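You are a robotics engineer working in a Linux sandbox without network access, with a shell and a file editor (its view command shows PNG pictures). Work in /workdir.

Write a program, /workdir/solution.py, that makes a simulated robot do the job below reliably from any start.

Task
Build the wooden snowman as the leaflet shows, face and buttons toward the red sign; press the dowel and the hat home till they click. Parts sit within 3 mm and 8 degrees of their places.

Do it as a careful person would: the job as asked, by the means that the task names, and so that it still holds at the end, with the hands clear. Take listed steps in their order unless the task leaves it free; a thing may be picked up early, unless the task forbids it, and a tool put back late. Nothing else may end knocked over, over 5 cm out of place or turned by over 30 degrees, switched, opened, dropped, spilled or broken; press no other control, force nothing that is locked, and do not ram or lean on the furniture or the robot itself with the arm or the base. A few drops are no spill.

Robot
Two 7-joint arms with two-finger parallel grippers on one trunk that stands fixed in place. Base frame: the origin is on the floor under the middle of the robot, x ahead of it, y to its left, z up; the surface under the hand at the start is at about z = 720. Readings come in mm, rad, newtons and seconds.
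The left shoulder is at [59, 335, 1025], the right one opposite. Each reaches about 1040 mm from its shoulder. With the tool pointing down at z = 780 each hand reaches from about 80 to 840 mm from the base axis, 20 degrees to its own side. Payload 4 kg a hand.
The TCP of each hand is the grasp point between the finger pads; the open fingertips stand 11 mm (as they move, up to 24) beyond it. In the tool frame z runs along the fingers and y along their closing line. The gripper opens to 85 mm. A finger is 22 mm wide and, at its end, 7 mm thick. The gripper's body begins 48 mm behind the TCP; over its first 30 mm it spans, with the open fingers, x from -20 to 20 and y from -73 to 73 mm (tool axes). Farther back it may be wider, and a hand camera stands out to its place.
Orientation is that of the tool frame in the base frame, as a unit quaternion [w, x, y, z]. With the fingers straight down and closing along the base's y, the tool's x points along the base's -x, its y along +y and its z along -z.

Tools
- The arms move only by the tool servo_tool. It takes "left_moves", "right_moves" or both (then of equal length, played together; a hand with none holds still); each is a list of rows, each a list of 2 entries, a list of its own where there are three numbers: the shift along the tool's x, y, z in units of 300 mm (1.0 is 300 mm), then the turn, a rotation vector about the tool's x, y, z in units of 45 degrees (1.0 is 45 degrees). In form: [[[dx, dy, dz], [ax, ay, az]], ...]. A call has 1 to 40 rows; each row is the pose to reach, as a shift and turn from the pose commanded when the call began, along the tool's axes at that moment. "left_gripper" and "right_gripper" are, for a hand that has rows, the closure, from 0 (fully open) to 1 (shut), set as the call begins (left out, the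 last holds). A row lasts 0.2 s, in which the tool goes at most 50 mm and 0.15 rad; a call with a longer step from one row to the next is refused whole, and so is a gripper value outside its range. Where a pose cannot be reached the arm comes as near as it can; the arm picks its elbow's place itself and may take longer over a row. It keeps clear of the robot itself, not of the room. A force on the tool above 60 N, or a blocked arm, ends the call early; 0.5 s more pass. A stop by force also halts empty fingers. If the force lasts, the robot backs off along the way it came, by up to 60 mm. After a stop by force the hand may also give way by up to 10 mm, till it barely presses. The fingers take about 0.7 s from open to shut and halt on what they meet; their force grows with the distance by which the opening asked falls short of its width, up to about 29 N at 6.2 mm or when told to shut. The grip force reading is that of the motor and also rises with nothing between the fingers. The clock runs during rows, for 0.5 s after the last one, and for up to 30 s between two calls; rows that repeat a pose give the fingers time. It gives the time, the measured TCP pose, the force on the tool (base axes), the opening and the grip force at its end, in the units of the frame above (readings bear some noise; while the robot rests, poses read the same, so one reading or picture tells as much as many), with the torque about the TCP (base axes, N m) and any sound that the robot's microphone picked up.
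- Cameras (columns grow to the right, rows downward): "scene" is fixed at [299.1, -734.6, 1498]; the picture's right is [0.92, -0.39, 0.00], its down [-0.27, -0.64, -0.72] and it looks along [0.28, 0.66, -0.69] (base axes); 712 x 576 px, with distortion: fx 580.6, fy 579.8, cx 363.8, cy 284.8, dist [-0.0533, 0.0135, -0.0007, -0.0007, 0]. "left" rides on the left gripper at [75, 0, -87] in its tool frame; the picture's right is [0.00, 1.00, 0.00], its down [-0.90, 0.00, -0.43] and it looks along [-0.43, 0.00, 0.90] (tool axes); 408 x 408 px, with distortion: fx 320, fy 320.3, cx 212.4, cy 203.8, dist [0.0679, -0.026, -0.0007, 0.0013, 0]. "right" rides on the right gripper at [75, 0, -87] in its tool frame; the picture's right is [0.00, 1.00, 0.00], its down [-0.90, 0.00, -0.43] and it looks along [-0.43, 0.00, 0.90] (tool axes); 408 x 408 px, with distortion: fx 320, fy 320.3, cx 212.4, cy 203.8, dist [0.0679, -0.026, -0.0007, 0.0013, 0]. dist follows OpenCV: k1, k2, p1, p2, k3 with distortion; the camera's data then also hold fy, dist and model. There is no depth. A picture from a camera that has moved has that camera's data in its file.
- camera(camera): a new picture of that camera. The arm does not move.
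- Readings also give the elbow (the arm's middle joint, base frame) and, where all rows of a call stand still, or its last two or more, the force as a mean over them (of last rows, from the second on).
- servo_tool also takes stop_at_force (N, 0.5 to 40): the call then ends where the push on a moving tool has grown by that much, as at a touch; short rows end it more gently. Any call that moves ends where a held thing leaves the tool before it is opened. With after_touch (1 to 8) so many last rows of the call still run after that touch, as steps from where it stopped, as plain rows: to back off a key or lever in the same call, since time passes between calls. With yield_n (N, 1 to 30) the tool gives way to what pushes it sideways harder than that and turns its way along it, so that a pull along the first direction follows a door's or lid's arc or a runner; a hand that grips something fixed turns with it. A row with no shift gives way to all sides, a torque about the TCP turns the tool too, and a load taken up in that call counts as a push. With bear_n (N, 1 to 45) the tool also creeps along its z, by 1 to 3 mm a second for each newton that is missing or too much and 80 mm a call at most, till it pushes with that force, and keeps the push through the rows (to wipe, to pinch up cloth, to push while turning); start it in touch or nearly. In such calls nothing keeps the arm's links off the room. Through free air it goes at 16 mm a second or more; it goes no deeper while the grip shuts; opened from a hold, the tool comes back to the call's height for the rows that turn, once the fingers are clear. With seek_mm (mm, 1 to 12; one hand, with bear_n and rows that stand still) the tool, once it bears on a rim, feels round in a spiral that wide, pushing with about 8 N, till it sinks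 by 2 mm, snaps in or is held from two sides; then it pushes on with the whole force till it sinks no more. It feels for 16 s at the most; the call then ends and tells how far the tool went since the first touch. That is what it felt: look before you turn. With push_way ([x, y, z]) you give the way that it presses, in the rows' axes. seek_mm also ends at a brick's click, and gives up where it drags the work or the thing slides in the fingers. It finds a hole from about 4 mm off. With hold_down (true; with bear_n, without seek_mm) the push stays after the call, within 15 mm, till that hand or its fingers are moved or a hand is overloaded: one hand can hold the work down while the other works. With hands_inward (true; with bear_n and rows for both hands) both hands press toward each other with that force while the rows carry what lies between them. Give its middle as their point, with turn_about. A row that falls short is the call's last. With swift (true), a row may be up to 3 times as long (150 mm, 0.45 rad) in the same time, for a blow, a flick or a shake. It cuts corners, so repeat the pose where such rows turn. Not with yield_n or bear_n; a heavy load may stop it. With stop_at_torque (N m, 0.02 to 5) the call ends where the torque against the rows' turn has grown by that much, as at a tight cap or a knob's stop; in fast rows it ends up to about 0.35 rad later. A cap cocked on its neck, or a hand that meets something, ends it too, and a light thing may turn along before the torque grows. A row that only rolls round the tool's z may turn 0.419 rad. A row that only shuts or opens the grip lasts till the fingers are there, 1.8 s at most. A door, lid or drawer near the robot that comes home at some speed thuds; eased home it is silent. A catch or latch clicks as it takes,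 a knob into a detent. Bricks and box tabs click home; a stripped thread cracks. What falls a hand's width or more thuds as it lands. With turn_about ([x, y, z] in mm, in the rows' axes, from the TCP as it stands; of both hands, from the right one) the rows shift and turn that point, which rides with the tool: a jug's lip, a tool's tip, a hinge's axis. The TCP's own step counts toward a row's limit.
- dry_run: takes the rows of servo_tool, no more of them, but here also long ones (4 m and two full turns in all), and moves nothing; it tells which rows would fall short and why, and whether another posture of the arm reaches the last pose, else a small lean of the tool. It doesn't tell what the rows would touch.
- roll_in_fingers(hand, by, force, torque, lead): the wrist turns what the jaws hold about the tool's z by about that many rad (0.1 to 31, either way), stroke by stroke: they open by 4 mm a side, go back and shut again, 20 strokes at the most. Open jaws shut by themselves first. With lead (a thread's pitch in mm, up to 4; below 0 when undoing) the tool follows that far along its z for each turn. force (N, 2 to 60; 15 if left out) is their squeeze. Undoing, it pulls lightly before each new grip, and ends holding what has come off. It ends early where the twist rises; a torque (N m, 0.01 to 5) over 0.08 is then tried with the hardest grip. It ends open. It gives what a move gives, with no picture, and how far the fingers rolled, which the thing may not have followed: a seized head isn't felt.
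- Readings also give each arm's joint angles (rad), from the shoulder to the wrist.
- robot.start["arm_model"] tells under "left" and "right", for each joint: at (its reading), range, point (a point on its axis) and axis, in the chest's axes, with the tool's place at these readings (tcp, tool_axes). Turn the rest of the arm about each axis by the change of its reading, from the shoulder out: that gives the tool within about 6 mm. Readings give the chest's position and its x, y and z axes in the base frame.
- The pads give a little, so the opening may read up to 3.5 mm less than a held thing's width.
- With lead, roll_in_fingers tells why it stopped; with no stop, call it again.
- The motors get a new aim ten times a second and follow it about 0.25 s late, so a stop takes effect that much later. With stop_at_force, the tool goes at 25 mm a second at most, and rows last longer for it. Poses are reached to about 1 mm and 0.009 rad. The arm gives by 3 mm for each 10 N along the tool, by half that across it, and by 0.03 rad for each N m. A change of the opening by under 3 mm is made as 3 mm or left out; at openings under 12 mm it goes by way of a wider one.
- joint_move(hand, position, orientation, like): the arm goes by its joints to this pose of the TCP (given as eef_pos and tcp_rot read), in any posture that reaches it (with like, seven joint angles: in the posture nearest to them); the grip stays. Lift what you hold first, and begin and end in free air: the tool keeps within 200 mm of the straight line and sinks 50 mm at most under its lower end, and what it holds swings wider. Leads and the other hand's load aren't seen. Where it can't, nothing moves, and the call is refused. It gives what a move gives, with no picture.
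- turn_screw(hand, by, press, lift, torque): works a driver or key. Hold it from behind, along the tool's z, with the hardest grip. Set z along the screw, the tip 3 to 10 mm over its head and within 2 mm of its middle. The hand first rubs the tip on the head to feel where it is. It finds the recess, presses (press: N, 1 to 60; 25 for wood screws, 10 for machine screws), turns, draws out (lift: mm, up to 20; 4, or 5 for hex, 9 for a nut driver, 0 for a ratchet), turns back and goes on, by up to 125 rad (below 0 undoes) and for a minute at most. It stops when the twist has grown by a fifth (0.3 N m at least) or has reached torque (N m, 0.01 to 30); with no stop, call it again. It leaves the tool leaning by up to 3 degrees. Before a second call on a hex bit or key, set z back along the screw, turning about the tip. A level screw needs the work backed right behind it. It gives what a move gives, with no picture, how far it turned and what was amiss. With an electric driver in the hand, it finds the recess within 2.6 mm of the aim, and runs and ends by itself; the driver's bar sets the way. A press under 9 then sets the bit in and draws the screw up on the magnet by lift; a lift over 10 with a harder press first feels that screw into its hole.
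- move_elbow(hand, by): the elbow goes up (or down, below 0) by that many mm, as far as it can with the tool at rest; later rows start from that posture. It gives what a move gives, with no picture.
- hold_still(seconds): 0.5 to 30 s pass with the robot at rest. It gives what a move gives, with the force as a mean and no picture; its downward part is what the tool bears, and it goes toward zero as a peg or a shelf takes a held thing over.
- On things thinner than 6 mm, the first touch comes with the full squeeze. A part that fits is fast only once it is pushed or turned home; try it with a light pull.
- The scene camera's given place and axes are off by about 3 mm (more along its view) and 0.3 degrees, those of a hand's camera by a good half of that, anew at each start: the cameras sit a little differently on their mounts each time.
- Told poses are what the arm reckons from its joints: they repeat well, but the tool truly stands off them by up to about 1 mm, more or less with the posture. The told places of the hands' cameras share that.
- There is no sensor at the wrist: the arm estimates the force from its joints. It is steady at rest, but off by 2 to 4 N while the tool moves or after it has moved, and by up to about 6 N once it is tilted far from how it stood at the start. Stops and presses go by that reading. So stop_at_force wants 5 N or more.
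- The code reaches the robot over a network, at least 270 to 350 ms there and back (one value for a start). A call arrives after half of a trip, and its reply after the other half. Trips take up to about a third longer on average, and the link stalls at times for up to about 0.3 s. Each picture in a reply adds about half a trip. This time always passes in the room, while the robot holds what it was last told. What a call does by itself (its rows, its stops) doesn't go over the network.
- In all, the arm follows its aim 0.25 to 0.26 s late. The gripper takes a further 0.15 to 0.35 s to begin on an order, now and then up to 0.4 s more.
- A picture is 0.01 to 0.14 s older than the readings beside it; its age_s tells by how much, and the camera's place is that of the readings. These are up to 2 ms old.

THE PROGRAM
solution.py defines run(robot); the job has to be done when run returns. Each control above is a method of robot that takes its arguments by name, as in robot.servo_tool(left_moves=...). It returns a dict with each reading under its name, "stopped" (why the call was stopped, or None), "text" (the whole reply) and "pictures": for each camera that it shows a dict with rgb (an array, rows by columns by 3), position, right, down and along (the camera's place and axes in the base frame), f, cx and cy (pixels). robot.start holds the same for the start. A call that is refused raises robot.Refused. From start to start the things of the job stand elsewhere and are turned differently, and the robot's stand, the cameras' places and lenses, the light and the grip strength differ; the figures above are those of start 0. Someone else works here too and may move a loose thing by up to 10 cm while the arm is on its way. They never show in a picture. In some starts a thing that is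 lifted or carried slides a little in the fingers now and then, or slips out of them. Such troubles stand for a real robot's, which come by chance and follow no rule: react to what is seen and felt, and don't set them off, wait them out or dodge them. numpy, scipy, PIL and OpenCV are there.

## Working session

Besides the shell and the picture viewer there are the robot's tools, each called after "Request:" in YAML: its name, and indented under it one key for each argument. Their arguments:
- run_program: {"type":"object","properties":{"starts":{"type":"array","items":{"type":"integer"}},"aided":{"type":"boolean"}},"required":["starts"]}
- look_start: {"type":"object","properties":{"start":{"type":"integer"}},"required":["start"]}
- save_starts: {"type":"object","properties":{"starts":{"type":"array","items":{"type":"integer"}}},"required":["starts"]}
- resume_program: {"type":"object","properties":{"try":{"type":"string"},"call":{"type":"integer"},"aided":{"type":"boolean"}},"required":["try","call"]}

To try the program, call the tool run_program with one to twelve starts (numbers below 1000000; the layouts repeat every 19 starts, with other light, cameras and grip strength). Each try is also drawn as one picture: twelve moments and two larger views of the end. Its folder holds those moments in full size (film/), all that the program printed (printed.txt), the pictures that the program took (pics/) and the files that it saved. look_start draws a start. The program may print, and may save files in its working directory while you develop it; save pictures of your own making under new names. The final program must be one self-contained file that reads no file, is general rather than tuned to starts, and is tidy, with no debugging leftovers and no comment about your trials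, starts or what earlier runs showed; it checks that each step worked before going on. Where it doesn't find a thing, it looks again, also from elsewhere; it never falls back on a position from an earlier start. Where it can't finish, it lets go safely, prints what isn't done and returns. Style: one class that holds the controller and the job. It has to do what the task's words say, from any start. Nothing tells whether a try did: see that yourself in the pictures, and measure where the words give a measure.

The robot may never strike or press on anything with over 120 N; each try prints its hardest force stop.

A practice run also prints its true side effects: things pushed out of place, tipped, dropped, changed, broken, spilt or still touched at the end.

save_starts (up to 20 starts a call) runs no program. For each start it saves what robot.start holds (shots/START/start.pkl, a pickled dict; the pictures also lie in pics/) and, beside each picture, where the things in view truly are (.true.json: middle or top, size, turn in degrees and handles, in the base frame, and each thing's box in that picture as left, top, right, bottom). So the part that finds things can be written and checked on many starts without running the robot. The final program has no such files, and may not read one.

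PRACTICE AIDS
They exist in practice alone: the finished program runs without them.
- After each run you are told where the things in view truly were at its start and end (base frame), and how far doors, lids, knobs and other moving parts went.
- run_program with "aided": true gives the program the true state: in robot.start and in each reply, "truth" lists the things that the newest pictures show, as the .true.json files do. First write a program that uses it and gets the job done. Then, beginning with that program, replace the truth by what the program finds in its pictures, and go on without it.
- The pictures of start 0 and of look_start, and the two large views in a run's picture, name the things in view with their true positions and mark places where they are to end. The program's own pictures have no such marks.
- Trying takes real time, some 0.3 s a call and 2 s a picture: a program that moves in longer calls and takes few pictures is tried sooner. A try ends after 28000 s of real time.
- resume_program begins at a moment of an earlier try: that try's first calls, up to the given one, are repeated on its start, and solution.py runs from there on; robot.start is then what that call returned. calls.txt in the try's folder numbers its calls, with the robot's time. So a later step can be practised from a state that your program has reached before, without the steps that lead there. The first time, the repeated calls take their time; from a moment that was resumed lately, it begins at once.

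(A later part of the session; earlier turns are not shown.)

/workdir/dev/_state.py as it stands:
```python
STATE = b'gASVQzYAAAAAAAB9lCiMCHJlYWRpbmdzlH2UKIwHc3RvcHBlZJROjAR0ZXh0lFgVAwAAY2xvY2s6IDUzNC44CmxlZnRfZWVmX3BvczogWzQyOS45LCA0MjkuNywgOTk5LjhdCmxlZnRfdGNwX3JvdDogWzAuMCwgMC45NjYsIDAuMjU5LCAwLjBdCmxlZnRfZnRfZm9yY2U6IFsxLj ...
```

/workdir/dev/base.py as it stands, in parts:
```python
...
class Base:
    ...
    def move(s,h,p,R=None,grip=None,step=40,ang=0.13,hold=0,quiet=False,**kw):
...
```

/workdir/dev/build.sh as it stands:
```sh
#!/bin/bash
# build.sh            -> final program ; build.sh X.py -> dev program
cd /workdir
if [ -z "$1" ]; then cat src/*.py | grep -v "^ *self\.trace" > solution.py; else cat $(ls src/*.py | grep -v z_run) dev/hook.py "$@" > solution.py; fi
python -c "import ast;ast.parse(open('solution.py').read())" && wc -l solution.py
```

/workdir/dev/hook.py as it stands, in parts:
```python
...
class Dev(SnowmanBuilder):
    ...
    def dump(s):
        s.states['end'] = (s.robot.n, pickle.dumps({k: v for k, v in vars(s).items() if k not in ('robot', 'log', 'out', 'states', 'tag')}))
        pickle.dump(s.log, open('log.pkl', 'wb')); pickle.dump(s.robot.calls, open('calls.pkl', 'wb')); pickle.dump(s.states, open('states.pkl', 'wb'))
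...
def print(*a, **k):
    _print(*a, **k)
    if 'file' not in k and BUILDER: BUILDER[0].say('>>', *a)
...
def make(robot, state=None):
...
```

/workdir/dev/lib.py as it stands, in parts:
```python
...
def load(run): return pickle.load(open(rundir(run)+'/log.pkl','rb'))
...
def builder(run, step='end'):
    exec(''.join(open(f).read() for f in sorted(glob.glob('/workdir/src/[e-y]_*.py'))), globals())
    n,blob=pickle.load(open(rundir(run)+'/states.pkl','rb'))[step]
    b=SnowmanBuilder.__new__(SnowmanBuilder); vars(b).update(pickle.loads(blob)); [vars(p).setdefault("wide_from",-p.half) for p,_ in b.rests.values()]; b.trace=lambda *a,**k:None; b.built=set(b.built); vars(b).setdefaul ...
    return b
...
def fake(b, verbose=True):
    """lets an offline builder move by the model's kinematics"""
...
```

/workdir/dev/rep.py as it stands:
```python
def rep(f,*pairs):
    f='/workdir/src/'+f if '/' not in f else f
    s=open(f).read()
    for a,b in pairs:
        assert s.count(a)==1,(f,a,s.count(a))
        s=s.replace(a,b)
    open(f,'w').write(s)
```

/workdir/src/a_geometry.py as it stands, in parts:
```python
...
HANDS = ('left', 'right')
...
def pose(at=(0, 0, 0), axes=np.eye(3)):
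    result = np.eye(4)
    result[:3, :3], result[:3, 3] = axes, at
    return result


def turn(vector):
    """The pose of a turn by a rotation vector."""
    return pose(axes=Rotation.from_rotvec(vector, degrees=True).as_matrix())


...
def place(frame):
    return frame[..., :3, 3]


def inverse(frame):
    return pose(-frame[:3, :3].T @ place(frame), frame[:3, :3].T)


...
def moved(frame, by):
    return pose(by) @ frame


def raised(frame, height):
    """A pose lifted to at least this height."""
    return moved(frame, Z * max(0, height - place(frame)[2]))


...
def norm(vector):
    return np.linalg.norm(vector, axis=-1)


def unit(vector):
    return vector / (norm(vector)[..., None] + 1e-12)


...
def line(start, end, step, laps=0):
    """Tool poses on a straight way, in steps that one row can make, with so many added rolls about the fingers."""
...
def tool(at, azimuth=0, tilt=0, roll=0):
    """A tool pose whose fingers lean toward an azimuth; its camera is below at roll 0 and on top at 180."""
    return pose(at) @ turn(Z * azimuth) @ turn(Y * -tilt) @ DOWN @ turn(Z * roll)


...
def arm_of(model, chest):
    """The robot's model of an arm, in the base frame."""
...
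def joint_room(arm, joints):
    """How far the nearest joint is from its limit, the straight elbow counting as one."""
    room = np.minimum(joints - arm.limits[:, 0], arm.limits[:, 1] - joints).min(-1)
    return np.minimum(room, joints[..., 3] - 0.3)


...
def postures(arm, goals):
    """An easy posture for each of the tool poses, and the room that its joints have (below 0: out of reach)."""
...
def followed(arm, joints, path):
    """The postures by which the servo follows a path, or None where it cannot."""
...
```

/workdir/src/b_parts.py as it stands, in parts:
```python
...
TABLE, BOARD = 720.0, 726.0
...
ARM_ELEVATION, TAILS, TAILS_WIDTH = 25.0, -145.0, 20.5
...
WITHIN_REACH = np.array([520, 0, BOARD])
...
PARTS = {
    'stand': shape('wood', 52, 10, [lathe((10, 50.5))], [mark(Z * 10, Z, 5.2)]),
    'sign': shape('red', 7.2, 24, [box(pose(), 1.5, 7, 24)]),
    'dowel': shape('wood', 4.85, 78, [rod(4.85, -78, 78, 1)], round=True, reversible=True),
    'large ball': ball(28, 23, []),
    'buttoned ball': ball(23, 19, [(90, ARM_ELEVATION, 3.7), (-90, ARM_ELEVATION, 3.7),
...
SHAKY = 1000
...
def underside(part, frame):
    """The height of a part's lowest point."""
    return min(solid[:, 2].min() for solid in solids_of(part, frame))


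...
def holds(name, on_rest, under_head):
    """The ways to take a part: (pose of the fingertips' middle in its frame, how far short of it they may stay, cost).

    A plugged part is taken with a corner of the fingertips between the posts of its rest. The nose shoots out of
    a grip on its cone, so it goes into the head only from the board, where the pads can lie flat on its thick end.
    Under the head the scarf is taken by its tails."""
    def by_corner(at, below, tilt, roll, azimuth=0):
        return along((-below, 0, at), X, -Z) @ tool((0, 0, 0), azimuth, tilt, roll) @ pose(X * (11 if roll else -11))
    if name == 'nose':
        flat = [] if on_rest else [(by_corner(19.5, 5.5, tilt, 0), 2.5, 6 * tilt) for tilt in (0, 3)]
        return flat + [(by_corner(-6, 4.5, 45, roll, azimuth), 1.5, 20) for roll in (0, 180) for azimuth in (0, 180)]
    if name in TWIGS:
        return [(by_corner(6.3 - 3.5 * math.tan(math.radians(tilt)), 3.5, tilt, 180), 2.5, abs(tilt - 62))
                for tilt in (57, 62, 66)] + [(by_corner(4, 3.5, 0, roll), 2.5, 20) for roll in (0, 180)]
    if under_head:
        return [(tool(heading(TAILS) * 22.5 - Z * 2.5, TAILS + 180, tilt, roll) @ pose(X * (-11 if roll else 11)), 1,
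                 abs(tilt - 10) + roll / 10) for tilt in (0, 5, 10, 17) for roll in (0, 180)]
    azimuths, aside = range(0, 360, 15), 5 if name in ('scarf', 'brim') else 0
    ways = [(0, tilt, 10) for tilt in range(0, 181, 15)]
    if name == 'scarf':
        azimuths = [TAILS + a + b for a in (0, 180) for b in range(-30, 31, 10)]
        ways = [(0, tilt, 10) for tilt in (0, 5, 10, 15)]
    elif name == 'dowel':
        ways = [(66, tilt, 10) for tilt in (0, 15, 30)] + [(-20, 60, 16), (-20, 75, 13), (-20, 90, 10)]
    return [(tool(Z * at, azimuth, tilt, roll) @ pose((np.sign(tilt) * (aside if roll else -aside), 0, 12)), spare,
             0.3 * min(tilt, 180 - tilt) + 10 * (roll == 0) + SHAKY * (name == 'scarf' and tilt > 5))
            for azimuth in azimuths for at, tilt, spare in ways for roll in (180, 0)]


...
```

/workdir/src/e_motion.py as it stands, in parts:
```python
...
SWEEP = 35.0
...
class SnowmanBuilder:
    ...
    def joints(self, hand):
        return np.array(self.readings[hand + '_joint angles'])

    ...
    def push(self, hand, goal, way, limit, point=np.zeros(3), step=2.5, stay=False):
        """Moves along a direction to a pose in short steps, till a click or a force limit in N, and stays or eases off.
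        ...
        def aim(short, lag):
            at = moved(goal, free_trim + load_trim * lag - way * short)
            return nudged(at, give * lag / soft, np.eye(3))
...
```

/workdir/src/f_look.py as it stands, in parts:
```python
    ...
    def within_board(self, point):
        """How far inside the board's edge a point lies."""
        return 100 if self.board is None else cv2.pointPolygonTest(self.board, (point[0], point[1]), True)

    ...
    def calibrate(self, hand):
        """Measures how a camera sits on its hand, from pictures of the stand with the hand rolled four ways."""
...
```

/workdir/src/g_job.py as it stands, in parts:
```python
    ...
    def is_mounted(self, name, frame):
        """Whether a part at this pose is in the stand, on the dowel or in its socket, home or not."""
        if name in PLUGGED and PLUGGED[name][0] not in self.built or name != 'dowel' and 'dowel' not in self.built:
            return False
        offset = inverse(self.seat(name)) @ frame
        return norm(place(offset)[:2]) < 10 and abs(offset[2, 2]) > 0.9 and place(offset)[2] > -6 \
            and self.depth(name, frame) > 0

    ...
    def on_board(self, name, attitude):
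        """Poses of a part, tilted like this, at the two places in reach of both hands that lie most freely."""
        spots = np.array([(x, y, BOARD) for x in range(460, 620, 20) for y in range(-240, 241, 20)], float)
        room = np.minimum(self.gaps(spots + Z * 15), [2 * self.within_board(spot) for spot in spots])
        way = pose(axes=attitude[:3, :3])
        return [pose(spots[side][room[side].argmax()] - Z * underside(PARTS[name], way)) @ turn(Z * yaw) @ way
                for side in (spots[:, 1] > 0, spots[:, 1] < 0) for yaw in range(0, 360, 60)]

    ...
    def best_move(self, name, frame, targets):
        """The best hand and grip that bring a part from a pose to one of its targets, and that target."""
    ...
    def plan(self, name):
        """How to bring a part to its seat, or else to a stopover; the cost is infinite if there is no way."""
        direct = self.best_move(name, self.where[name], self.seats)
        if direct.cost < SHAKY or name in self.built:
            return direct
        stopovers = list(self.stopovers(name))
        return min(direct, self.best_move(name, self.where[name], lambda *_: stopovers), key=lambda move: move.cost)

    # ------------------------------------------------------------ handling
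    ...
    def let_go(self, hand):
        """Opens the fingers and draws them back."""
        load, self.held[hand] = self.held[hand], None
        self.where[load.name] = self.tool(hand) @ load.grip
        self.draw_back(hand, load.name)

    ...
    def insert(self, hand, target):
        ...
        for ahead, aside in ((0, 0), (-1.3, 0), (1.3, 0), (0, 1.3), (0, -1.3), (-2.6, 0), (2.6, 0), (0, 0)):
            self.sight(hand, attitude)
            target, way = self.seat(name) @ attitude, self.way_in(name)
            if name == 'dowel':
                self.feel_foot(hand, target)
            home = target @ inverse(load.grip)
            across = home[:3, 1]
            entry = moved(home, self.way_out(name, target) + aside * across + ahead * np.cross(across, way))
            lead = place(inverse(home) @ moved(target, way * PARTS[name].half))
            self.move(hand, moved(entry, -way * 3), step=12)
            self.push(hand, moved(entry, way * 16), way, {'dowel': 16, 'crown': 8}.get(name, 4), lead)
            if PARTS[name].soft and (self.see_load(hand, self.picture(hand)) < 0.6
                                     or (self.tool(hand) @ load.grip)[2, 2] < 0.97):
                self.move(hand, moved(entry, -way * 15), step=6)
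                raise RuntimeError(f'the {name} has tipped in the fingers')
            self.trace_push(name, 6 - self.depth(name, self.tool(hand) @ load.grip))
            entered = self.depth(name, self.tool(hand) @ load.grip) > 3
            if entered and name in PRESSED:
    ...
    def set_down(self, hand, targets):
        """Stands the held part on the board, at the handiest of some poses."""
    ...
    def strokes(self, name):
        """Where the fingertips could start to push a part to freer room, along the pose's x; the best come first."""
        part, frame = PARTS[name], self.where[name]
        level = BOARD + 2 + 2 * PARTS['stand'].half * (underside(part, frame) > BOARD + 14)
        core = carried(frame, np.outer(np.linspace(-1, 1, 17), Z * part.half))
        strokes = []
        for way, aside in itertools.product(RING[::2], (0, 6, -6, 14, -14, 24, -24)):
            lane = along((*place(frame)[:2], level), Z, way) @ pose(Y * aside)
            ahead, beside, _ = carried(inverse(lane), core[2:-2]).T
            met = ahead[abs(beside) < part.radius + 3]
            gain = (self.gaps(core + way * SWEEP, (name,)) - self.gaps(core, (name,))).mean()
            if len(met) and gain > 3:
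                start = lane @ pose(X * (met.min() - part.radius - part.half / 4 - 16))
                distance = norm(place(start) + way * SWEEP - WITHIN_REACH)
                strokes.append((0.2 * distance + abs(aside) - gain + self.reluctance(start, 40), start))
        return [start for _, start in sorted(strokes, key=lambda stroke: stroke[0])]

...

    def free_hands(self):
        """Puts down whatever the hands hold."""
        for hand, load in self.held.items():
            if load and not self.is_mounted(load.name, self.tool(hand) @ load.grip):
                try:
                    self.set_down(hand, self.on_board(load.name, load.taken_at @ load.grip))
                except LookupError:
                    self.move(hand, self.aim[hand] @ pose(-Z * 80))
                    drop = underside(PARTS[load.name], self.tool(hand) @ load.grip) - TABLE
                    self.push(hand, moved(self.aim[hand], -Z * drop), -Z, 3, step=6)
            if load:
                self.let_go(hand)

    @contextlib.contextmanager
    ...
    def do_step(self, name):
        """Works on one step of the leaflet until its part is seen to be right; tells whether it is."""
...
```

View /tmp/a.png

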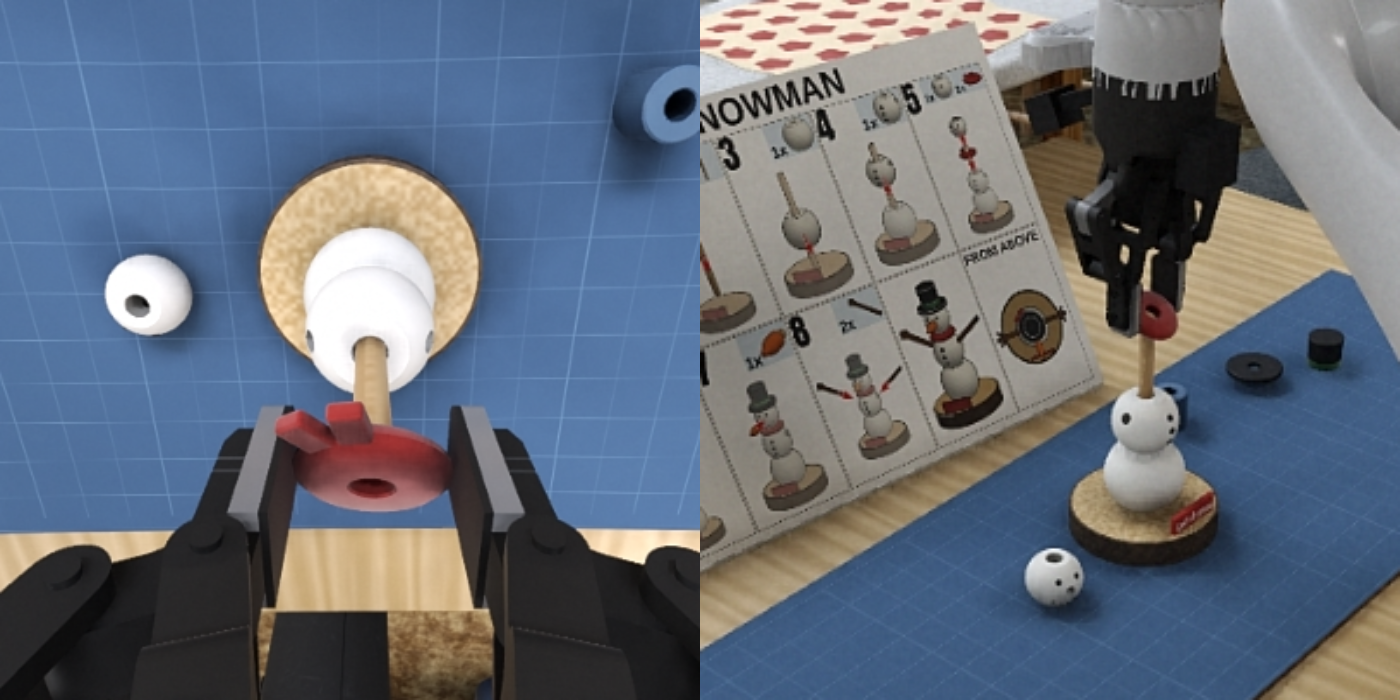

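```bash
cd /workdir && sed -n '/^def jacobian/,/^def fingertip/p' src/a_geometry.py; cat > /tmp/s280.py <<'E'
exec(open('/workdir/dev/lib.py').read())
out=pickle.load(open('/workdir/runs/081_start280/out.pkl','rb'))
def state(verbose=True):
    b=builder('78:261','scarf'); b.tried=[]
    b.readings.update({k:v for k,v in out[0].items() if k.startswith(('left','right'))})
    chest=pose(out[0]['chest position'],np.array(out[0]['chest axes']).T)
    b.arms={h:arm_of(out[0]['arm_model'][h],chest) for h in HANDS}
    b.aim={h:b.tool(h) for h in HANDS}
    return fake(b,verbose)
E
cat > /tmp/v8.py <<'E'
exec(open('/tmp/s280.py').read())
b=state()
p=b.plan('scarf'); print(p.cost,p.hand,place(p.grip))
taken=b.where['scarf']@inverse(p.grip)
fr=pose((646,-65,893))@turn(Z*180)@turn(Y*31)
b.held['left']=Record(name='scarf',grip=inverse(b.tool('left'))@fr,width=36,taken_at=taken); del b.where['scarf']
print(b.arms['left'].limits, joint_room(b.arms['left'],b.joints('left')))
for dz in (10,20,25,31,40):
    print(dz,followed(b.arms['left'],b.joints('left'),line(b.aim['left'],moved(b.aim['left'],Z*dz),6)))
E
python /tmp/v8.py
```

```text
def jacobian(frame, points, axes, length):
    levers = np.cross(axes, place(frame)[..., None, :] - points) / length
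    return np.swapaxes(np.concatenate([levers, axes], -1), -1, -2)


def joint_step(arm, joints, goal, pull=0.0):
    """The least change of the joints toward a pose, drawn toward an easy posture by pull; and the miss."""
    frame, points, axes = forward(arm, joints)
    rotation = goal[..., :3, :3] @ np.swapaxes(frame[..., :3, :3], -1, -2)
    miss = np.concatenate([(place(goal) - place(frame)) / 300, np.radians(turn_of(rotation))], -1)
    jac = jacobian(frame, points, axes, 300)
    flipped = np.swapaxes(jac, -1, -2)
    solver = flipped @ np.linalg.inv(jac @ flipped + 1e-4 * np.eye(6))
    drift = (pull * (EASY_JOINTS - joints) * [1, 1, 1, 1, 0.2, 1, 0])[..., None]
    change = (solver @ (miss[..., None] - jac @ drift) + drift)[..., 0]
    return change * np.minimum(1, 0.3 / (abs(change).max(-1, keepdims=True) + 1e-9)), norm(miss)


def joint_room(arm, joints):
    """How far the nearest joint is from its limit, the straight elbow counting as one."""
    room = np.minimum(joints - arm.limits[:, 0], arm.limits[:, 1] - joints).min(-1)
    return np.minimum(room, joints[..., 3] - 0.3)


def cramp(room):
    """The cost of working with so little room for the joints."""
    return 200 * np.maximum(0.4 - room, 0)


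def postures(arm, goals):
    """An easy posture for each of the tool poses, and the room that its joints have (below 0: out of reach)."""
    goals = np.array(goals)
    joints = np.tile(EASY_JOINTS, (len(goals), 1))
    for _ in range(12):
        frame = forward(arm, joints)[0]
        roll = turn_of(np.swapaxes(frame[:, :3, :3], 1, 2) @ goals[:, :3, :3])[:, 2]
        joints[:, 6] += np.radians(roll) * np.sign(arm.axes[6] @ arm.tool[:3, 2])
        joints += joint_step(arm, joints, goals)[0]
    for pull in [0.25] * 25 + [0] * 5:
        change, miss = joint_step(arm, joints, goals, pull)
        joints += change
    joints = np.radians(wrapped(np.degrees(joints)))
    return joints, np.where(miss < 2e-3, joint_room(arm, joints), -1)


def followed(arm, joints, path):
    """The postures by which the servo follows a path, or None where it cannot."""
    result, least = [], min(0.03, joint_room(arm, joints) - 0.01)
    for goal in path:
        for _ in range(3):
            change, miss = joint_step(arm, joints, goal)
            joints = joints + change
        if miss > 5e-3 or joint_room(arm, joints) < least:
            return None
        result.append(joints)
    return np.array(result)


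def fingertip(opening):
63.213289815562405 left [-5.   -0.   20.06]
[[-3.05  3.05]
 [-2.2   2.2 ]
 [-3.05  3.05]
 [ 0.03  2.53]
 [-3.05  3.05]
 [-2.04  2.04]
 [-3.05  3.05]] -0.127
10 None
20 None
25 None
31 None
40 None
```

```bash
cd /workdir && cat > /tmp/v8.py <<'E'
exec(open('/tmp/s280.py').read())
b=state()
print(out[0]['chest position'], out[0]['chest axes'])
T=b.tool('left'); print(T, b.joints('left'))
for dz in (0,8,16,24): print(dz,*postures(b.arms['left'],[moved(T,Z*dz)]))
b0=builder('78:261','scarf')
for dz in (0,8,16,24): print(dz,*postures(b0.arms['left'],[moved(T,Z*dz)]))
print(b.arms['left'].points, b0.arms['left'].points)
p=b.plan('scarf'); print(p.cost,p.hand,place(p.grip),place(p.target@inverse(p.grip)),(p.target@inverse(p.grip))[:3,2])
E
python /tmp/v8.py; grep "PLAN scarf" runs/078_start*/trace.txt runs/061_start*/trace.txt | cut -c1-170
```

```text
[0.0, 0.1, 1024.7] [[1.0, 0.0, 0.0], [0.0, 1.0, 0.0], [0.0, 0.0, 1.0]]
[[  1.    -0.02   0.02 648.2 ]
 [ -0.02  -1.     0.01 -66.8 ]
 [  0.02  -0.01  -1.   906.9 ]
 [  0.     0.     0.     1.  ]] [ 0.58  1.24 -0.29  0.17  0.29  1.73 -0.61]
0 [[ 0.56  1.25 -0.57  0.17  0.56  1.73 -0.63]] [-0.13]
8 [[ 0.58  1.27 -0.56  0.1   0.57  1.78 -0.61]] [-0.2]
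16 [[ 0.63  1.33 -0.57 -0.1   0.61  1.88 -0.55]] [-1.]
24 [[ 0.6   1.29 -0.6  -0.    0.61  1.85 -0.58]] [-1.]
0 [[ 0.56  1.25 -0.57  0.18  0.56  1.73 -0.63]] [-0.12]
8 [[ 0.58  1.27 -0.56  0.11  0.56  1.77 -0.61]] [-0.19]
16 [[ 0.6   1.28 -0.59  0.03  0.6   1.82 -0.59]] [-1.]
24 [[ 0.57  1.24 -0.62  0.14  0.62  1.78 -0.63]] [-1.]
[[  60.   330.1  896.3]
 [  59.5  335.5 1024.7]
 [ 154.7  351.1 1211.8]
 [ 247.7  355.  1400.5]
 [ 419.   246.4 1352.1]
 [ 507.4  193.8 1326.6]
 [ 507.5  193.5 1159.1]] [[  60.13  329.98  896.4 ]
 [  63.93  326.17 1024.8 ]
 [ 172.27  426.73 1174.7 ]
 [ 272.11  529.39 1328.9 ]
 [ 397.25  366.24 1363.7 ]
 [ 462.81  284.41 1379.1 ]
 [ 462.81  284.41 1211.6 ]]
63.213289815562405 left [-5.   -0.   20.06] [645.68 -66.5  854.42] [ 0.09  0.01 -1.  ]
runs/078_start258/trace.txt:[193 398s] PLAN scarf left cost 35 pick az -143 tilt 5 camaz -143 put az 5 tilt 5 camaz 5 [594. -64. 834.] yaw 180 grip [-5.  -0.  20.1]
runs/078_start258/trace.txt:[231 468s] PLAN scarf right cost 28 pick az 113 tilt 0 camaz 156 put az -175 tilt 0 camaz -175 [594. -65. 834.] yaw 180 grip [-0.   0.  19.6]
runs/078_start261/trace.txt:[185 348s] PLAN scarf left cost 63 pick az -7 tilt 5 camaz -7 put az 4 tilt 5 camaz 4 [642. -67. 834.] yaw 179 grip [-5.  -0.  20.1]
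runs/078_start262/trace.txt:[252 497s] PLAN scarf right cost 70 pick az 23 tilt 14 camaz 113 put az -56 tilt 5 camaz -56 [539. -23. 834.] yaw 59 grip [-5.   0.  20.1]
runs/078_start262/trace.txt:[299 598s] PLAN scarf right cost 76 pick az 17 tilt 19 camaz 87 put az -85 tilt 5 camaz -85 [538. -23. 834.] yaw 60 grip [-5.   0.  20.1]
runs/078_start262/trace.txt:[347 696s] PLAN scarf right cost 28 pick az -16 tilt 0 camaz 127 put az 65 tilt 0 camaz 65 [538. -23. 834.] yaw 60 grip [-0.  -0.  19.6]
runs/078_start264/trace.txt:[187 367s] PLAN scarf left cost 28 pick az -139 tilt 0 camaz 21 put az -165 tilt 0 camaz -165 [595. -65. 834.] yaw 180 grip [ 0.  -0.  19.6]
runs/078_start266/trace.txt:[185 365s] PLAN scarf left cost 28 pick az -27 tilt 0 camaz 48 put az -145 tilt 0 camaz -145 [594. -66. 834.] yaw 180 grip [ 0.   0.  19.6]
runs/078_start269/trace.txt:[250 512s] PLAN scarf left cost 48 pick az 14 tilt 0 camaz -59 put az 5 tilt 0 camaz 5 [540.  20. 730.] yaw -60 grip [ 0.  -0.  19.6]
runs/078_start269/trace.txt:[290 610s] PLAN scarf right cost 31 pick az 105 tilt 5 camaz 105 put az 5 tilt 5 camaz 5 [ 645. -115.  834.] yaw 180 grip [-5.  -0.  20.1]
runs/078_start269/trace.txt:[875 1826s] PLAN scarf right cost 55 pick az -143 tilt 0 camaz 44 put az -145 tilt 0 camaz 35 [ 645. -116.  834.] yaw -180 grip [-33.5  -0.   
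runs/078_start272/trace.txt:[182 350s] PLAN scarf left cost 28 pick az -73 tilt 0 camaz -119 put az -116 tilt 0 camaz -116 [595.  35. 834.] yaw 179 grip [ 0.  -0.  19.6]
runs/078_start273/trace.txt:[216 426s] PLAN scarf left cost 29 pick az -3 tilt 0 camaz -147 put az -175 tilt 0 camaz -175 [594. -15. 834.] yaw -180 grip [-0.  -0.  19.6]
runs/078_start274/trace.txt:[219 429s] PLAN scarf left cost 35 pick az 3 tilt 5 camaz 3 put az -5 tilt 5 camaz -5 [604. -53. 834.] yaw 170 grip [-5.  -0.  20.1]
runs/078_start275/trace.txt:[249 469s] PLAN scarf left cost 29 pick az 34 tilt 0 camaz 87 put az -125 tilt 0 camaz -125 [595. -64. 834.] yaw 180 grip [-0.   0.  19.6]
runs/078_start276/trace.txt:[193 362s] PLAN scarf left cost 178 pick az -41 tilt 5 camaz -41 put az -5 tilt 5 camaz -5 [645. -65. 834.] yaw 170 grip [-5.  -0.  20.1]
runs/078_start276/trace.txt:[229 428s] PLAN scarf right cost 38 pick az 91 tilt 0 camaz 54 put az 65 tilt 0 camaz 65 [645. -65. 834.] yaw 180 grip [ 0.   0.  19.6]
runs/078_start277/trace.txt:[207 431s] PLAN scarf left cost 34 pick az -142 tilt 5 camaz -142 put az 5 tilt 5 camaz 5 [596. -64. 834.] yaw 180 grip [-5.  -0.  20.1]
runs/061_start224/trace.txt:[187 391s] PLAN scarf right cost 65 pick az 12 tilt 18 camaz 55 put az 5 tilt 5 camaz 5 [593. -14. 834.] yaw -180 grip [-5.  -0.  20.1]
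runs/061_start225/trace.txt:[177 356s] PLAN scarf right cost 47 pick az 1 tilt 23 camaz 17 put az -175 tilt 5 camaz -175 [ 596. -116.  834.] yaw 180 grip [-5.   0.  20.1]
runs/061_start226/trace.txt:[179 367s] PLAN scarf left cost 28 pick az 58 tilt 0 camaz 12 put az -174 tilt 0 camaz -174 [594. -65. 834.] yaw -179 grip [-0.  -0.  19.6]
runs/061_start227/trace.txt:[178 345s] PLAN scarf right cost 28 pick az -10 tilt 0 camaz -150 put az 55 tilt 0 camaz 55 [ 645. -114.  834.] yaw -180 grip [-0.   0.  19.6]
runs/061_start228/trace.txt:[236 469s] PLAN scarf left cost 30 pick az -162 tilt 5 camaz -162 put az -112 tilt 5 camaz -112 [578. -92. 834.] yaw 63 grip [-5.  -0.  20.1]
runs/061_start229/trace.txt:[204 402s] PLAN scarf left cost 28 pick az 108 tilt 0 camaz 53 put az -155 tilt 0 camaz -155 [595. -65. 834.] yaw 180 grip [ 0.   0.  19.6]
runs/061_start230/trace.txt:[177 348s] PLAN scarf left cost 30 pick az -17 tilt 5 camaz -17 put az 45 tilt 5 camaz 45 [596. -66. 834.] yaw 180 grip [-5.   0.  20.1]
runs/061_start231/trace.txt:[180 353s] PLAN scarf left cost 47 pick az 68 tilt 0 camaz 101 put az -172 tilt 0 camaz -139 [540.  20. 730.] yaw -4 grip [ 0.  -0.  19.6]
runs/061_start231/trace.txt:[205 427s] PLAN scarf right cost 28 pick az 167 tilt 0 camaz 180 put az 5 tilt 0 camaz 5 [ 644. -115.  834.] yaw -180 grip [-0.  -0.  19.6]
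runs/061_start231/trace.txt:[249 515s] PLAN scarf right cost 28 pick az 1 tilt 0 camaz 179 put az 5 tilt 0 camaz 5 [ 645. -116.  834.] yaw 180 grip [ 0.   0.  19.6]
runs/061_start231/trace.txt:[316 661s] PLAN scarf right cost 38 pick az -50 tilt 0 camaz -180 put az -175 tilt 0 camaz -175 [ 644. -116.  834.] yaw -180 grip [-0.   0.  1
runs/061_start232/trace.txt:[192 382s] PLAN scarf left cost 47 pick az 54 tilt 0 camaz -39 put az 114 tilt 0 camaz 21 [600.  40. 730.] yaw -44 grip [ 0.  -0.  19.6]
runs/061_start232/trace.txt:[217 447s] PLAN scarf right cost 28 pick az -40 tilt 0 camaz -160 put az 65 tilt 0 camaz 65 [ 646. -115.  834.] yaw -180 grip [ 0.  -0.  19.6]
runs/061_start238/trace.txt:[184 377s] PLAN scarf left cost 189 pick az -41 tilt 5 camaz -41 put az -15 tilt 5 camaz -15 [646. -65. 834.] yaw 160 grip [-5.  -0.  20.1]
runs/061_start238/trace.txt:[219 443s] PLAN scarf right cost 37 pick az 70 tilt 0 camaz 43 put az 65 tilt 0 camaz 65 [646. -66. 834.] yaw -180 grip [ 0.   0.  19.6]
runs/061_start241/trace.txt:[192 388s] PLAN scarf left cost 47 pick az 3 tilt 0 camaz -10 put az -177 tilt 0 camaz 170 [520.  80. 730.] yaw -75 grip [ 0.  -0.  19.6]
runs/061_start241/trace.txt:[219 468s] PLAN scarf right cost 28 pick az -127 tilt 0 camaz 149 put az 45 tilt 0 camaz 45 [ 643. -115.  834.] yaw 180 grip [-0.  -0.  19.6]
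runs/061_start242/trace.txt:[175 346s] PLAN scarf left cost 66 pick az -8 tilt 5 camaz -8 put az 5 tilt 5 camaz 5 [645. -62. 834.] yaw 180 grip [-5.  -0.  20.1]
```

```bash
cd /workdir && cat > /tmp/e3.py <<'E'
exec(open('/workdir/dev/rep.py').read())
rep('g_job.py',
("""            lead = place(inverse(home) @ moved(target, way * PARTS[name].half))
""","""            if postures(self.arms[hand], [entry])[1] < 0.05:
                raise RuntimeError(f'the {hand} hand cannot bring the {name} in as it sits in the fingers')
            lead = place(inverse(home) @ moved(target, way * PARTS[name].half))
"""),
("""    def free_hands(self):
        \"\"\"Puts down whatever the hands hold.\"\"\"
        for hand, load in self.held.items():
            if load and not self.is_mounted(load.name, self.tool(hand) @ load.grip):
                try:
                    self.set_down(hand, self.on_board(load.name, load.taken_at @ load.grip))
                except LookupError:
                    self.move(hand, self.aim[hand] @ pose(-Z * 80))
                    drop = underside(PARTS[load.name], self.tool(hand) @ load.grip) - TABLE
                    self.push(hand, moved(self.aim[hand], -Z * drop), -Z, 3, step=6)
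            if load:
                self.let_go(hand)
""","""    def put_away(self, hand):
        \"\"\"Stands the held part on the board, if need be after drawing the arm in, or else just below the hand.\"\"\"
        load = self.held[hand]
        for _ in range(2):
            with contextlib.suppress(LookupError):
                return self.set_down(hand, self.on_board(load.name, load.taken_at @ load.grip))
            self.move(hand, self.aim[hand] @ pose(-Z * 40))
            self.move(hand, moved(self.aim[hand], unit(self.arms[hand].points[1] - place(self.aim[hand])) * 80))
        drop = underside(PARTS[load.name], self.tool(hand) @ load.grip) - TABLE
        self.push(hand, moved(self.aim[hand], -Z * drop), -Z, 3, step=6)

    def free_hands(self):
        \"\"\"Puts down whatever the hands hold.\"\"\"
        for hand, load in self.held.items():
            if load and not self.is_mounted(load.name, self.tool(hand) @ load.grip):
                self.put_away(hand)
            if load:
                self.let_go(hand)
"""),
("""                distance = norm(place(start) + way * SWEEP - WITHIN_REACH)
""","""                if underside(part, frame) < BOARD - 4 and self.within_board(place(start)) < -15:
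                    start = moved(start, Z * (TABLE - BOARD))
                distance = norm(place(start) + way * SWEEP - WITHIN_REACH)
"""),
)
rep('b_parts.py',
("""    ways = [(0, tilt, 10) for tilt in range(0, 181, 15)]
    if name == 'scarf':
        azimuths = [TAILS + a + b for a in (0, 180) for b in range(-30, 31, 10)]
        ways = [(0, tilt, 10) for tilt in (0, 5, 10, 15)]
""","""    ways, slanted = [(0, tilt, 10) for tilt in range(0, 181, 15)], []
    if name == 'scarf':
        azimuths = [TAILS + a + b for a in (0, 180) for b in range(-30, 31, 10)]
        ways = [(0, tilt, 10) for tilt in (0, 5, 10, 15)]
        slanted = [(tool(-Z * 4, TAILS + a + b, tilt, 180) @ pose(X * 11), 1.5, 2 * SHAKY + tilt + abs(b))
                   for a in (0, 180) for b in range(-45, 46, 15) for tilt in (30, 45)]
"""),
("""            for azimuth in azimuths for at, tilt, spare in ways for roll in (180, 0)]
""","""            for azimuth in azimuths for at, tilt, spare in ways for roll in (180, 0)] + slanted
"""),
("""    Under the head the scarf is taken by its tails.\"\"\"""","""    Under the head the scarf is taken by its tails, and where it lies far out, at a slant with a corner.\"\"\""""),
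)
E
python /tmp/e3.py; awk 'length>120' src/*.py; cat > /tmp/v8.py <<'E'
exec(open('/tmp/s280.py').read())
b=state(False)
for xy in ((795,-12),(800,-120),(820,150),(760,60)):
  for yaw in (17,60,100,150):
    b.where['scarf']=pose((*xy,724))@turn(Z*yaw); t=time.time()
    p=b.plan('scarf')
    if p.cost==np.inf: print(xy,yaw,'inf',round(time.time()-t)); continue
    at=b.where['scarf']@inverse(p.grip)
    print(xy,yaw,round(p.cost),p.hand,place(at),at[:3,2],place(p.target),round(time.time()-t))
E
OMP_NUM_THREADS=1 timeout 280 python /tmp/v8.py
```

```text
(795, -12) 17 2108 right [789.49 -19.05 744.5 ] [ 0.44  0.56 -0.71] [540.   100.   729.99] 11
(795, -12) 60 2125 left [791.94  -3.59 744.5 ] [ 0.24 -0.66 -0.71] [540.   100.   729.99] 11
(795, -12) 100 2073 left [793.4  -10.4  745.93] [ 0.35 -0.35 -0.87] [642.46 -66.74 834.  ] 10
(795, -12) 150 2068 left [792.74 -12.2  745.93] [ 0.5   0.04 -0.87] [642.46 -66.74 834.  ] 10
(800, -120) 17 inf 10
(800, -120) 60 inf 10
(800, -120) 100 2135 right [ 791.05 -120.    744.5 ] [ 0.71  0.   -0.71] [642.46 -66.74 834.  ] 11
(800, -120) 150 inf 11
(820, 150) 17 2132 left [817.75 149.72 745.93] [ 0.5   0.06 -0.87] [540.   100.   729.99] 11
(820, 150) 60 2152 left [813.15 155.75 744.5 ] [ 0.54 -0.45 -0.71] [540.   100.   729.99] 10
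(820, 150) 100 1089 left [819.41 150.16 745.61] [ 0.25 -0.07 -0.97] [540.   100.   729.99] 10
(820, 150) 150 1070 left [819.41 150.16 745.61] [ 0.25 -0.07 -0.97] [642.46 -66.74 834.  ] 10
(760, 60) 17 1077 left [759.43  59.77 745.61] [ 0.24  0.1  -0.97] [540.   100.   729.99] 11
(760, 60) 60 1070 left [759.65  60.5  745.61] [ 0.15 -0.21 -0.97] [540.   100.   729.99] 10
(760, 60) 100 1051 left [759.65  60.5  745.61] [ 0.15 -0.21 -0.97] [642.46 -66.74 834.  ] 10
(760, 60) 150 1051 left [759.39  60.05 745.61] [ 0.26 -0.02 -0.97] [642.46 -66.74 834.  ] 10
```

```bash
cd /workdir && cat > /tmp/e4.py <<'E'
exec(open('/workdir/dev/rep.py').read())
rep('g_job.py',
("""        return min(direct, self.best_move(name, self.where[name], lambda *_: stopovers), key=lambda move: move.cost)
""","""        detour = self.best_move(name, self.where[name], lambda *_: stopovers)
        return detour if detour.cost < direct.cost + SHAKY / 4 else direct
"""))
E
python /tmp/e4.py; cat dev/state.py dev/x6.py; cat > dev/x9.py <<'E'
def run(robot):
    b = make(robot, STATE)
    b.readings = dict(robot.start)
    chest = pose(robot.start['chest position'], np.array(robot.start['chest axes']).T)
    b.arms = {hand: arm_of(robot.start['arm_model'][hand], chest) for hand in HANDS}
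    b.aim = {hand: b.tool(hand) for hand in HANDS}; b.slack = dict(b.aim)
    b.gains = {hand: None for hand in HANDS}
    global TRIES
    TRIES = 6
    try:
        for hand in HANDS:
            b.move(hand, raised(b.aim[hand], 960))
        for hand in HANDS:
            b.calibrate(hand)
        b.do_step('scarf')
    finally:
        b.dump()
E
python dev/state.py 78:261 scarf; dev/build.sh dev/_state.py dev/x9.py
```

```text
# state.py run step -> writes dev/_state.py, prints call number
exec(open('/workdir/dev/lib.py').read())
import base64
n,blob=pickle.load(open(rundir(sys.argv[1])+'/states.pkl','rb'))[sys.argv[2]]
open('/workdir/dev/_state.py','w').write(f"STATE = {base64.b64encode(blob)!r}\n"); print(rundir(sys.argv[1]),'call',n)
TRIES = 6
def run(robot):
    b = make(robot, STATE)
    try:
        print(list(itertools.dropwhile(b.do_step, [n for n in STEPS if n not in b.built])) or b.review((*FACING, 'crown', *PLUGGED)))
    finally:
        b.dump()
/workdir/runs/078_start261 call 181
2200 solution.py
```

Request:
resume_program:
  try: "080_start280"
  call: 246
  aided: true

```text
start 280: the program ran to its end; ended at 616 s after 76 calls; force stops 0; side effects: none; picture: runs/082_start280/film.png
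truly, at the start (base frame, mm): large ball middle [666.0, 128.0, 749.0], turned 78.0 degrees; buttoned ball middle [595.0, -299.0, 745.0], turned 8.0 degrees; felt scarf middle [513.0, 346.0, 730.0], turned -103.0 degrees; snowman head middle [637.0, 40.0, 742.0], turned -106.0 degrees; hat brim middle [705.0, -285.0, 737.0], turned -90.0 degrees; carrot nose middle [585.0, 205.0, 742.0], turned 180.0 degrees; twig arm middle [565.0, 297.0, 742.0], turned 90.0 degrees; twig arm middle [575.0, -397.0, 742.0], turned -90.0 degrees; long dowel middle [715.0, -185.0, 804.0], turned 180.0 degrees; hat crown middle [677.0, -346.0, 739.0], turned -74.0 degrees; log stand middle [645.0, -65.0, 743.0], turned -90.0 degrees; snowman project board middle [625.0, -65.0, 738.0], turned -90.0 degrees; snowman leaflet middle [917.0, -10.0, 853.0], turned -97.0 degrees
truly, at the end (base frame, mm): large ball middle [645.0, -65.0, 769.0], turned 78.0 degrees; buttoned ball middle [645.0, -65.0, 811.0], turned -91.0 degrees; felt scarf middle [649.0, -64.0, 834.0], turned -92.0 degrees; snowman head middle [637.0, 40.0, 742.0], turned -106.0 degrees; hat brim middle [705.0, -285.0, 737.0], turned -90.0 degrees; carrot nose middle [585.0, 205.0, 742.0], turned 180.0 degrees; twig arm middle [565.0, 297.0, 742.0], turned 90.0 degrees; twig arm middle [575.0, -397.0, 742.0], turned -90.0 degrees; long dowel middle [645.0, -66.0, 810.0], turned 150.0 degrees; hat crown middle [677.0, -346.0, 739.0], turned -74.0 degrees; log stand middle [645.0, -65.0, 743.0], turned -90.0 degrees; snowman project board middle [625.0, -65.0, 738.0], turned -90.0 degrees; snowman leaflet middle [919.0, -10.0, 853.0], turned -97.0 degrees
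```

```bash
cd /workdir && cut -c1-170 runs/082_start280/trace.txt
```

```text
[19 501s] === STEP scarf
[21 504s] inspect scarf l 1 [509.9 343.5 730. ] az 0.0 tilt 0.0 share -0.15 lead inf err [-306.1  328.5   -4. ] yaw -6.0 truetilt 46
[25 513s] inspect scarf r 1 [645.2 -65.3 834. ] az 179.8 tilt 0.0 share -0.15 lead inf err [-170.8  -80.3  100. ] yaw 173.8 truetilt 46
[35 539s] inspect scarf l 1 [818.7  14.3 727.1] az 46.5 tilt 22.5 share 0.38 lead inf err [ 2.7 -0.7 -6.9] yaw 40.5 truetilt 46
[37 543s] inspect scarf l 2 [818.6  18.5 735. ] az 23.5 tilt 34.5 share 0.57 lead inf err [2.6 3.5 1. ] yaw 17.5 truetilt 46
[37 543s] PLAN scarf right cost 110 pick az -17 tilt 38 camaz 31 put az -175 tilt 5 camaz -175 [645. -65. 834.] yaw 180 grip [-5.   0.  20.1]
[41 555s] take scarf r 1 [818.6  18.6 733. ] az 23.1 tilt 34.5 share 0.82 lead 0.0 err [ 2.6  3.6 -1. ] yaw 17.1 truetilt 46
[50 573s] see_load scarf r 1 [ 643.  -109.   923.9] az -179.7 tilt 5.0 share 0.85 lead 0.0 err [-4.  -2.  -0.1] yaw 1.3 truetilt 6
[50 573s] see_host stand r 1 [645.1 -65.6 736. ] az 179.8 tilt 0.0 share 1.00 lead 0.0 err [ 0.1 -0.6  0. ] yaw -0.2 truetilt 0
[50 573s] see_host dowel r 1 [646.9 -68.2 810. ] az 0.3 tilt 1.8 share 1.00 lead 0.0 err [ 0.9 -2.2 -0. ] yaw -59.7 truetilt 0
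[60 585s] see_load scarf r 1 [645.1 -65.5 886.6] az 178.7 tilt 2.7 share 0.84 lead 0.0 err [-3.9 -2.5 -1.4] yaw 0.7 truetilt 8
[60 585s]   pushed scarf short 0.6 clicks 1
[66 594s]   pushed scarf short -57.7 clicks 1
[74 611s] inspect scarf r 1 [644.4 -66.7 832.3] az 178.2 tilt 2.4 share 0.90 lead inf err [-4.6 -2.7 -1.7] yaw 0.2 truetilt 0
[76 615s] inspect scarf r 2 [644.5 -66.  833.7] az 178.7 tilt 1.2 share 0.89 lead inf err [-4.5 -2.  -0.3] yaw 0.7 truetilt 0
[76 615s] === DONE scarf
```

Request:
resume_program:
  try: "080_start280"
  call: 309
  aided: true

```text
start 280: the program ran to its end; ended at 893 s after 100 calls; force stops 0; side effects: none; picture: runs/083_start280/film.png
truly, at the start (base frame, mm): large ball middle [666.0, 128.0, 749.0], turned 78.0 degrees; buttoned ball middle [595.0, -299.0, 745.0], turned 8.0 degrees; felt scarf middle [513.0, 346.0, 730.0], turned -103.0 degrees; snowman head middle [637.0, 40.0, 742.0], turned -106.0 degrees; hat brim middle [705.0, -285.0, 737.0], turned -90.0 degrees; carrot nose middle [585.0, 205.0, 742.0], turned 180.0 degrees; twig arm middle [565.0, 297.0, 742.0], turned 90.0 degrees; twig arm middle [575.0, -397.0, 742.0], turned -90.0 degrees; long dowel middle [715.0, -185.0, 804.0], turned 180.0 degrees; hat crown middle [677.0, -346.0, 739.0], turned -74.0 degrees; log stand middle [645.0, -65.0, 743.0], turned -90.0 degrees; snowman project board middle [625.0, -65.0, 738.0], turned -90.0 degrees; snowman leaflet middle [917.0, -10.0, 853.0], turned -97.0 degrees
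truly, at the end (base frame, mm): large ball middle [645.0, -65.0, 769.0], turned 78.0 degrees; buttoned ball middle [646.0, -65.0, 811.0], turned -91.0 degrees; felt scarf middle [650.0, -62.0, 834.0], turned -92.0 degrees; snowman head middle [637.0, 40.0, 742.0], turned -106.0 degrees; hat brim middle [705.0, -285.0, 737.0], turned -90.0 degrees; carrot nose middle [585.0, 205.0, 742.0], turned 180.0 degrees; twig arm middle [565.0, 297.0, 742.0], turned 90.0 degrees; twig arm middle [575.0, -397.0, 742.0], turned -90.0 degrees; long dowel middle [646.0, -64.0, 810.0], turned 150.0 degrees; hat crown middle [677.0, -346.0, 739.0], turned -74.0 degrees; log stand middle [645.0, -65.0, 743.0], turned -90.0 degrees; snowman project board middle [625.0, -65.0, 738.0], turned -90.0 degrees; snowman leaflet middle [919.0, -9.0, 853.0], turned -97.0 degrees
```

```bash
cd /workdir && cut -c1-170 runs/083_start280/trace.txt
```

```text
[20 731s] === STEP scarf
[22 734s] inspect scarf l 1 [509.9 343.5 730. ] az 0.0 tilt 0.0 share -0.15 lead inf err [-286.1  348.5    6. ] yaw -8.0 truetilt 0
[26 743s] inspect scarf r 1 [644.7 -64.9 834. ] az 179.5 tilt 0.0 share -0.15 lead inf err [-151.3  -59.9  110. ] yaw 171.5 truetilt 0
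[36 770s] inspect scarf r 1 [800.5  -1.7 723.7] az 8.9 tilt 2.0 share 0.90 lead inf err [ 4.5  3.3 -0.3] yaw 0.9 truetilt 0
[38 776s] inspect scarf r 2 [800.4  -1.9 723.8] az 8.1 tilt 0.7 share 0.79 lead inf err [ 4.4  3.1 -0.2] yaw 0.1 truetilt 0
[38 776s] PLAN scarf right cost 2117 pick az 13 tilt 30 camaz 13 put az 125 tilt 30 camaz 125 [ 560. -240.  730.] yaw 120 grip [-9.   0.  20.1]
[42 795s] take scarf r 1 [800.2  -2.  724. ] az 8.2 tilt 0.0 share 0.84 lead 0.0 err [ 4.2  3.  -0. ] yaw 0.2 truetilt 0
[51 812s] see_load scarf r 1 [ 558.  -239.9  753.6] az 120.0 tilt 1.7 share 0.74 lead 0.0 err [-5.   3.1 -2.4] yaw 0.0 truetilt 0
[62 829s] inspect scarf r 1 [ 559.2 -240.6  729.5] az 120.0 tilt 1.5 share 0.96 lead inf err [-3.8  2.4 -0.5] yaw 0.0 truetilt 0
[64 832s] inspect scarf r 2 [ 558.7 -240.3  730.1] az 119.0 tilt 2.4 share 0.87 lead inf err [-4.3  2.7  0.1] yaw -1.0 truetilt 0
[64 832s] PLAN scarf right cost 28 pick az 124 tilt 0 camaz -36 put az 25 tilt 0 camaz 25 [645. -65. 834.] yaw 180 grip [ 0.  -0.  19.6]
[67 841s] take scarf r 1 [ 558.4 -240.7  730. ] az 119.2 tilt 0.0 share 0.85 lead 0.0 err [-4.6  2.3 -0. ] yaw -0.8 truetilt 0
[75 853s] see_load scarf r 1 [618.  -36.3 920.8] az -179.7 tilt 1.4 share 0.79 lead 0.0 err [-5.  -2.3 -0.2] yaw 0.3 truetilt 0
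[75 853s] see_host stand r 1 [645.3 -64.2 736. ] az 179.7 tilt 0.0 share 0.97 lead 0.0 err [0.3 0.8 0. ] yaw -0.3 truetilt 0
[75 853s] see_host dowel r 1 [647.  -67.4 810. ] az 0.1 tilt 1.8 share 0.90 lead 0.0 err [ 1.  -1.4 -0. ] yaw -59.9 truetilt 0
[85 866s] see_load scarf r 1 [645.5 -65.2 885.4] az 179.8 tilt 0.7 share 0.88 lead 0.0 err [-4.5 -2.2 -0.6] yaw -0.2 truetilt 3
[85 866s]   pushed scarf short -0.6 clicks 1
[91 874s]   pushed scarf short -58.2 clicks 1
[98 888s] inspect scarf r 1 [645.5 -65.5 832.6] az 178.4 tilt 2.3 share 0.88 lead inf err [-4.5 -3.5 -1.4] yaw 0.4 truetilt 0
[100 892s] inspect scarf r 2 [645.6 -64.8 834. ] az 178.2 tilt 0.5 share 0.89 lead inf err [-4.4 -2.8  0. ] yaw 0.2 truetilt 0
[100 892s] === DONE scarf
```

```bash
cd /workdir && (OMP_NUM_THREADS=1 python dev/sim.py "[0]" "[14,13,3]" 2>&1 | grep -v "LOW\|lowest" | cut -c1-200) & (cd /workdir; OMP_NUM_THREADS=1 python dev/sim.py "[0]" "[4,10,11]" 2>&1 | grep -v "LOW\|lowest" | cut -c1-200); wait; cd /workdir; dev/build.sh; awk 'length>120' solution.py; cp solution.py dev/final_084.py; rm -rf src_084; cp -r src src_084; grep -c trace solution.py; python -c "import ast;ast.parse(open('solution.py').read())"
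```

```text
L4 seed 0 stand [ 645. -117.] ok rows 3110 swings 15 pics 119 plans 12 room 0.14 low -0.4 76s moved []
L10 seed 0 stand [645. -65.] ok rows 3040 swings 11 pics 116 plans 12 room 0.08 low -0.4 50s moved []
L11 seed 0 stand [595. -65.] ok rows 2818 swings 12 pics 114 plans 11 room 0.15 low -2.5 43s moved []
L14 seed 0 stand [645. -65.] ok rows 3164 swings 15 pics 116 plans 12 room 0.10 low -1.6 50s moved []
L13 seed 0 stand [ 646. -115.] ok rows 2934 swings 18 pics 119 plans 12 room 0.13 low -8.3 79s moved []
L3 seed 0 stand [ 645. -115.] ok rows 2868 swings 15 pics 117 plans 12 room 0.11 low -8.3 71s moved []
2085 solution.py
0
```

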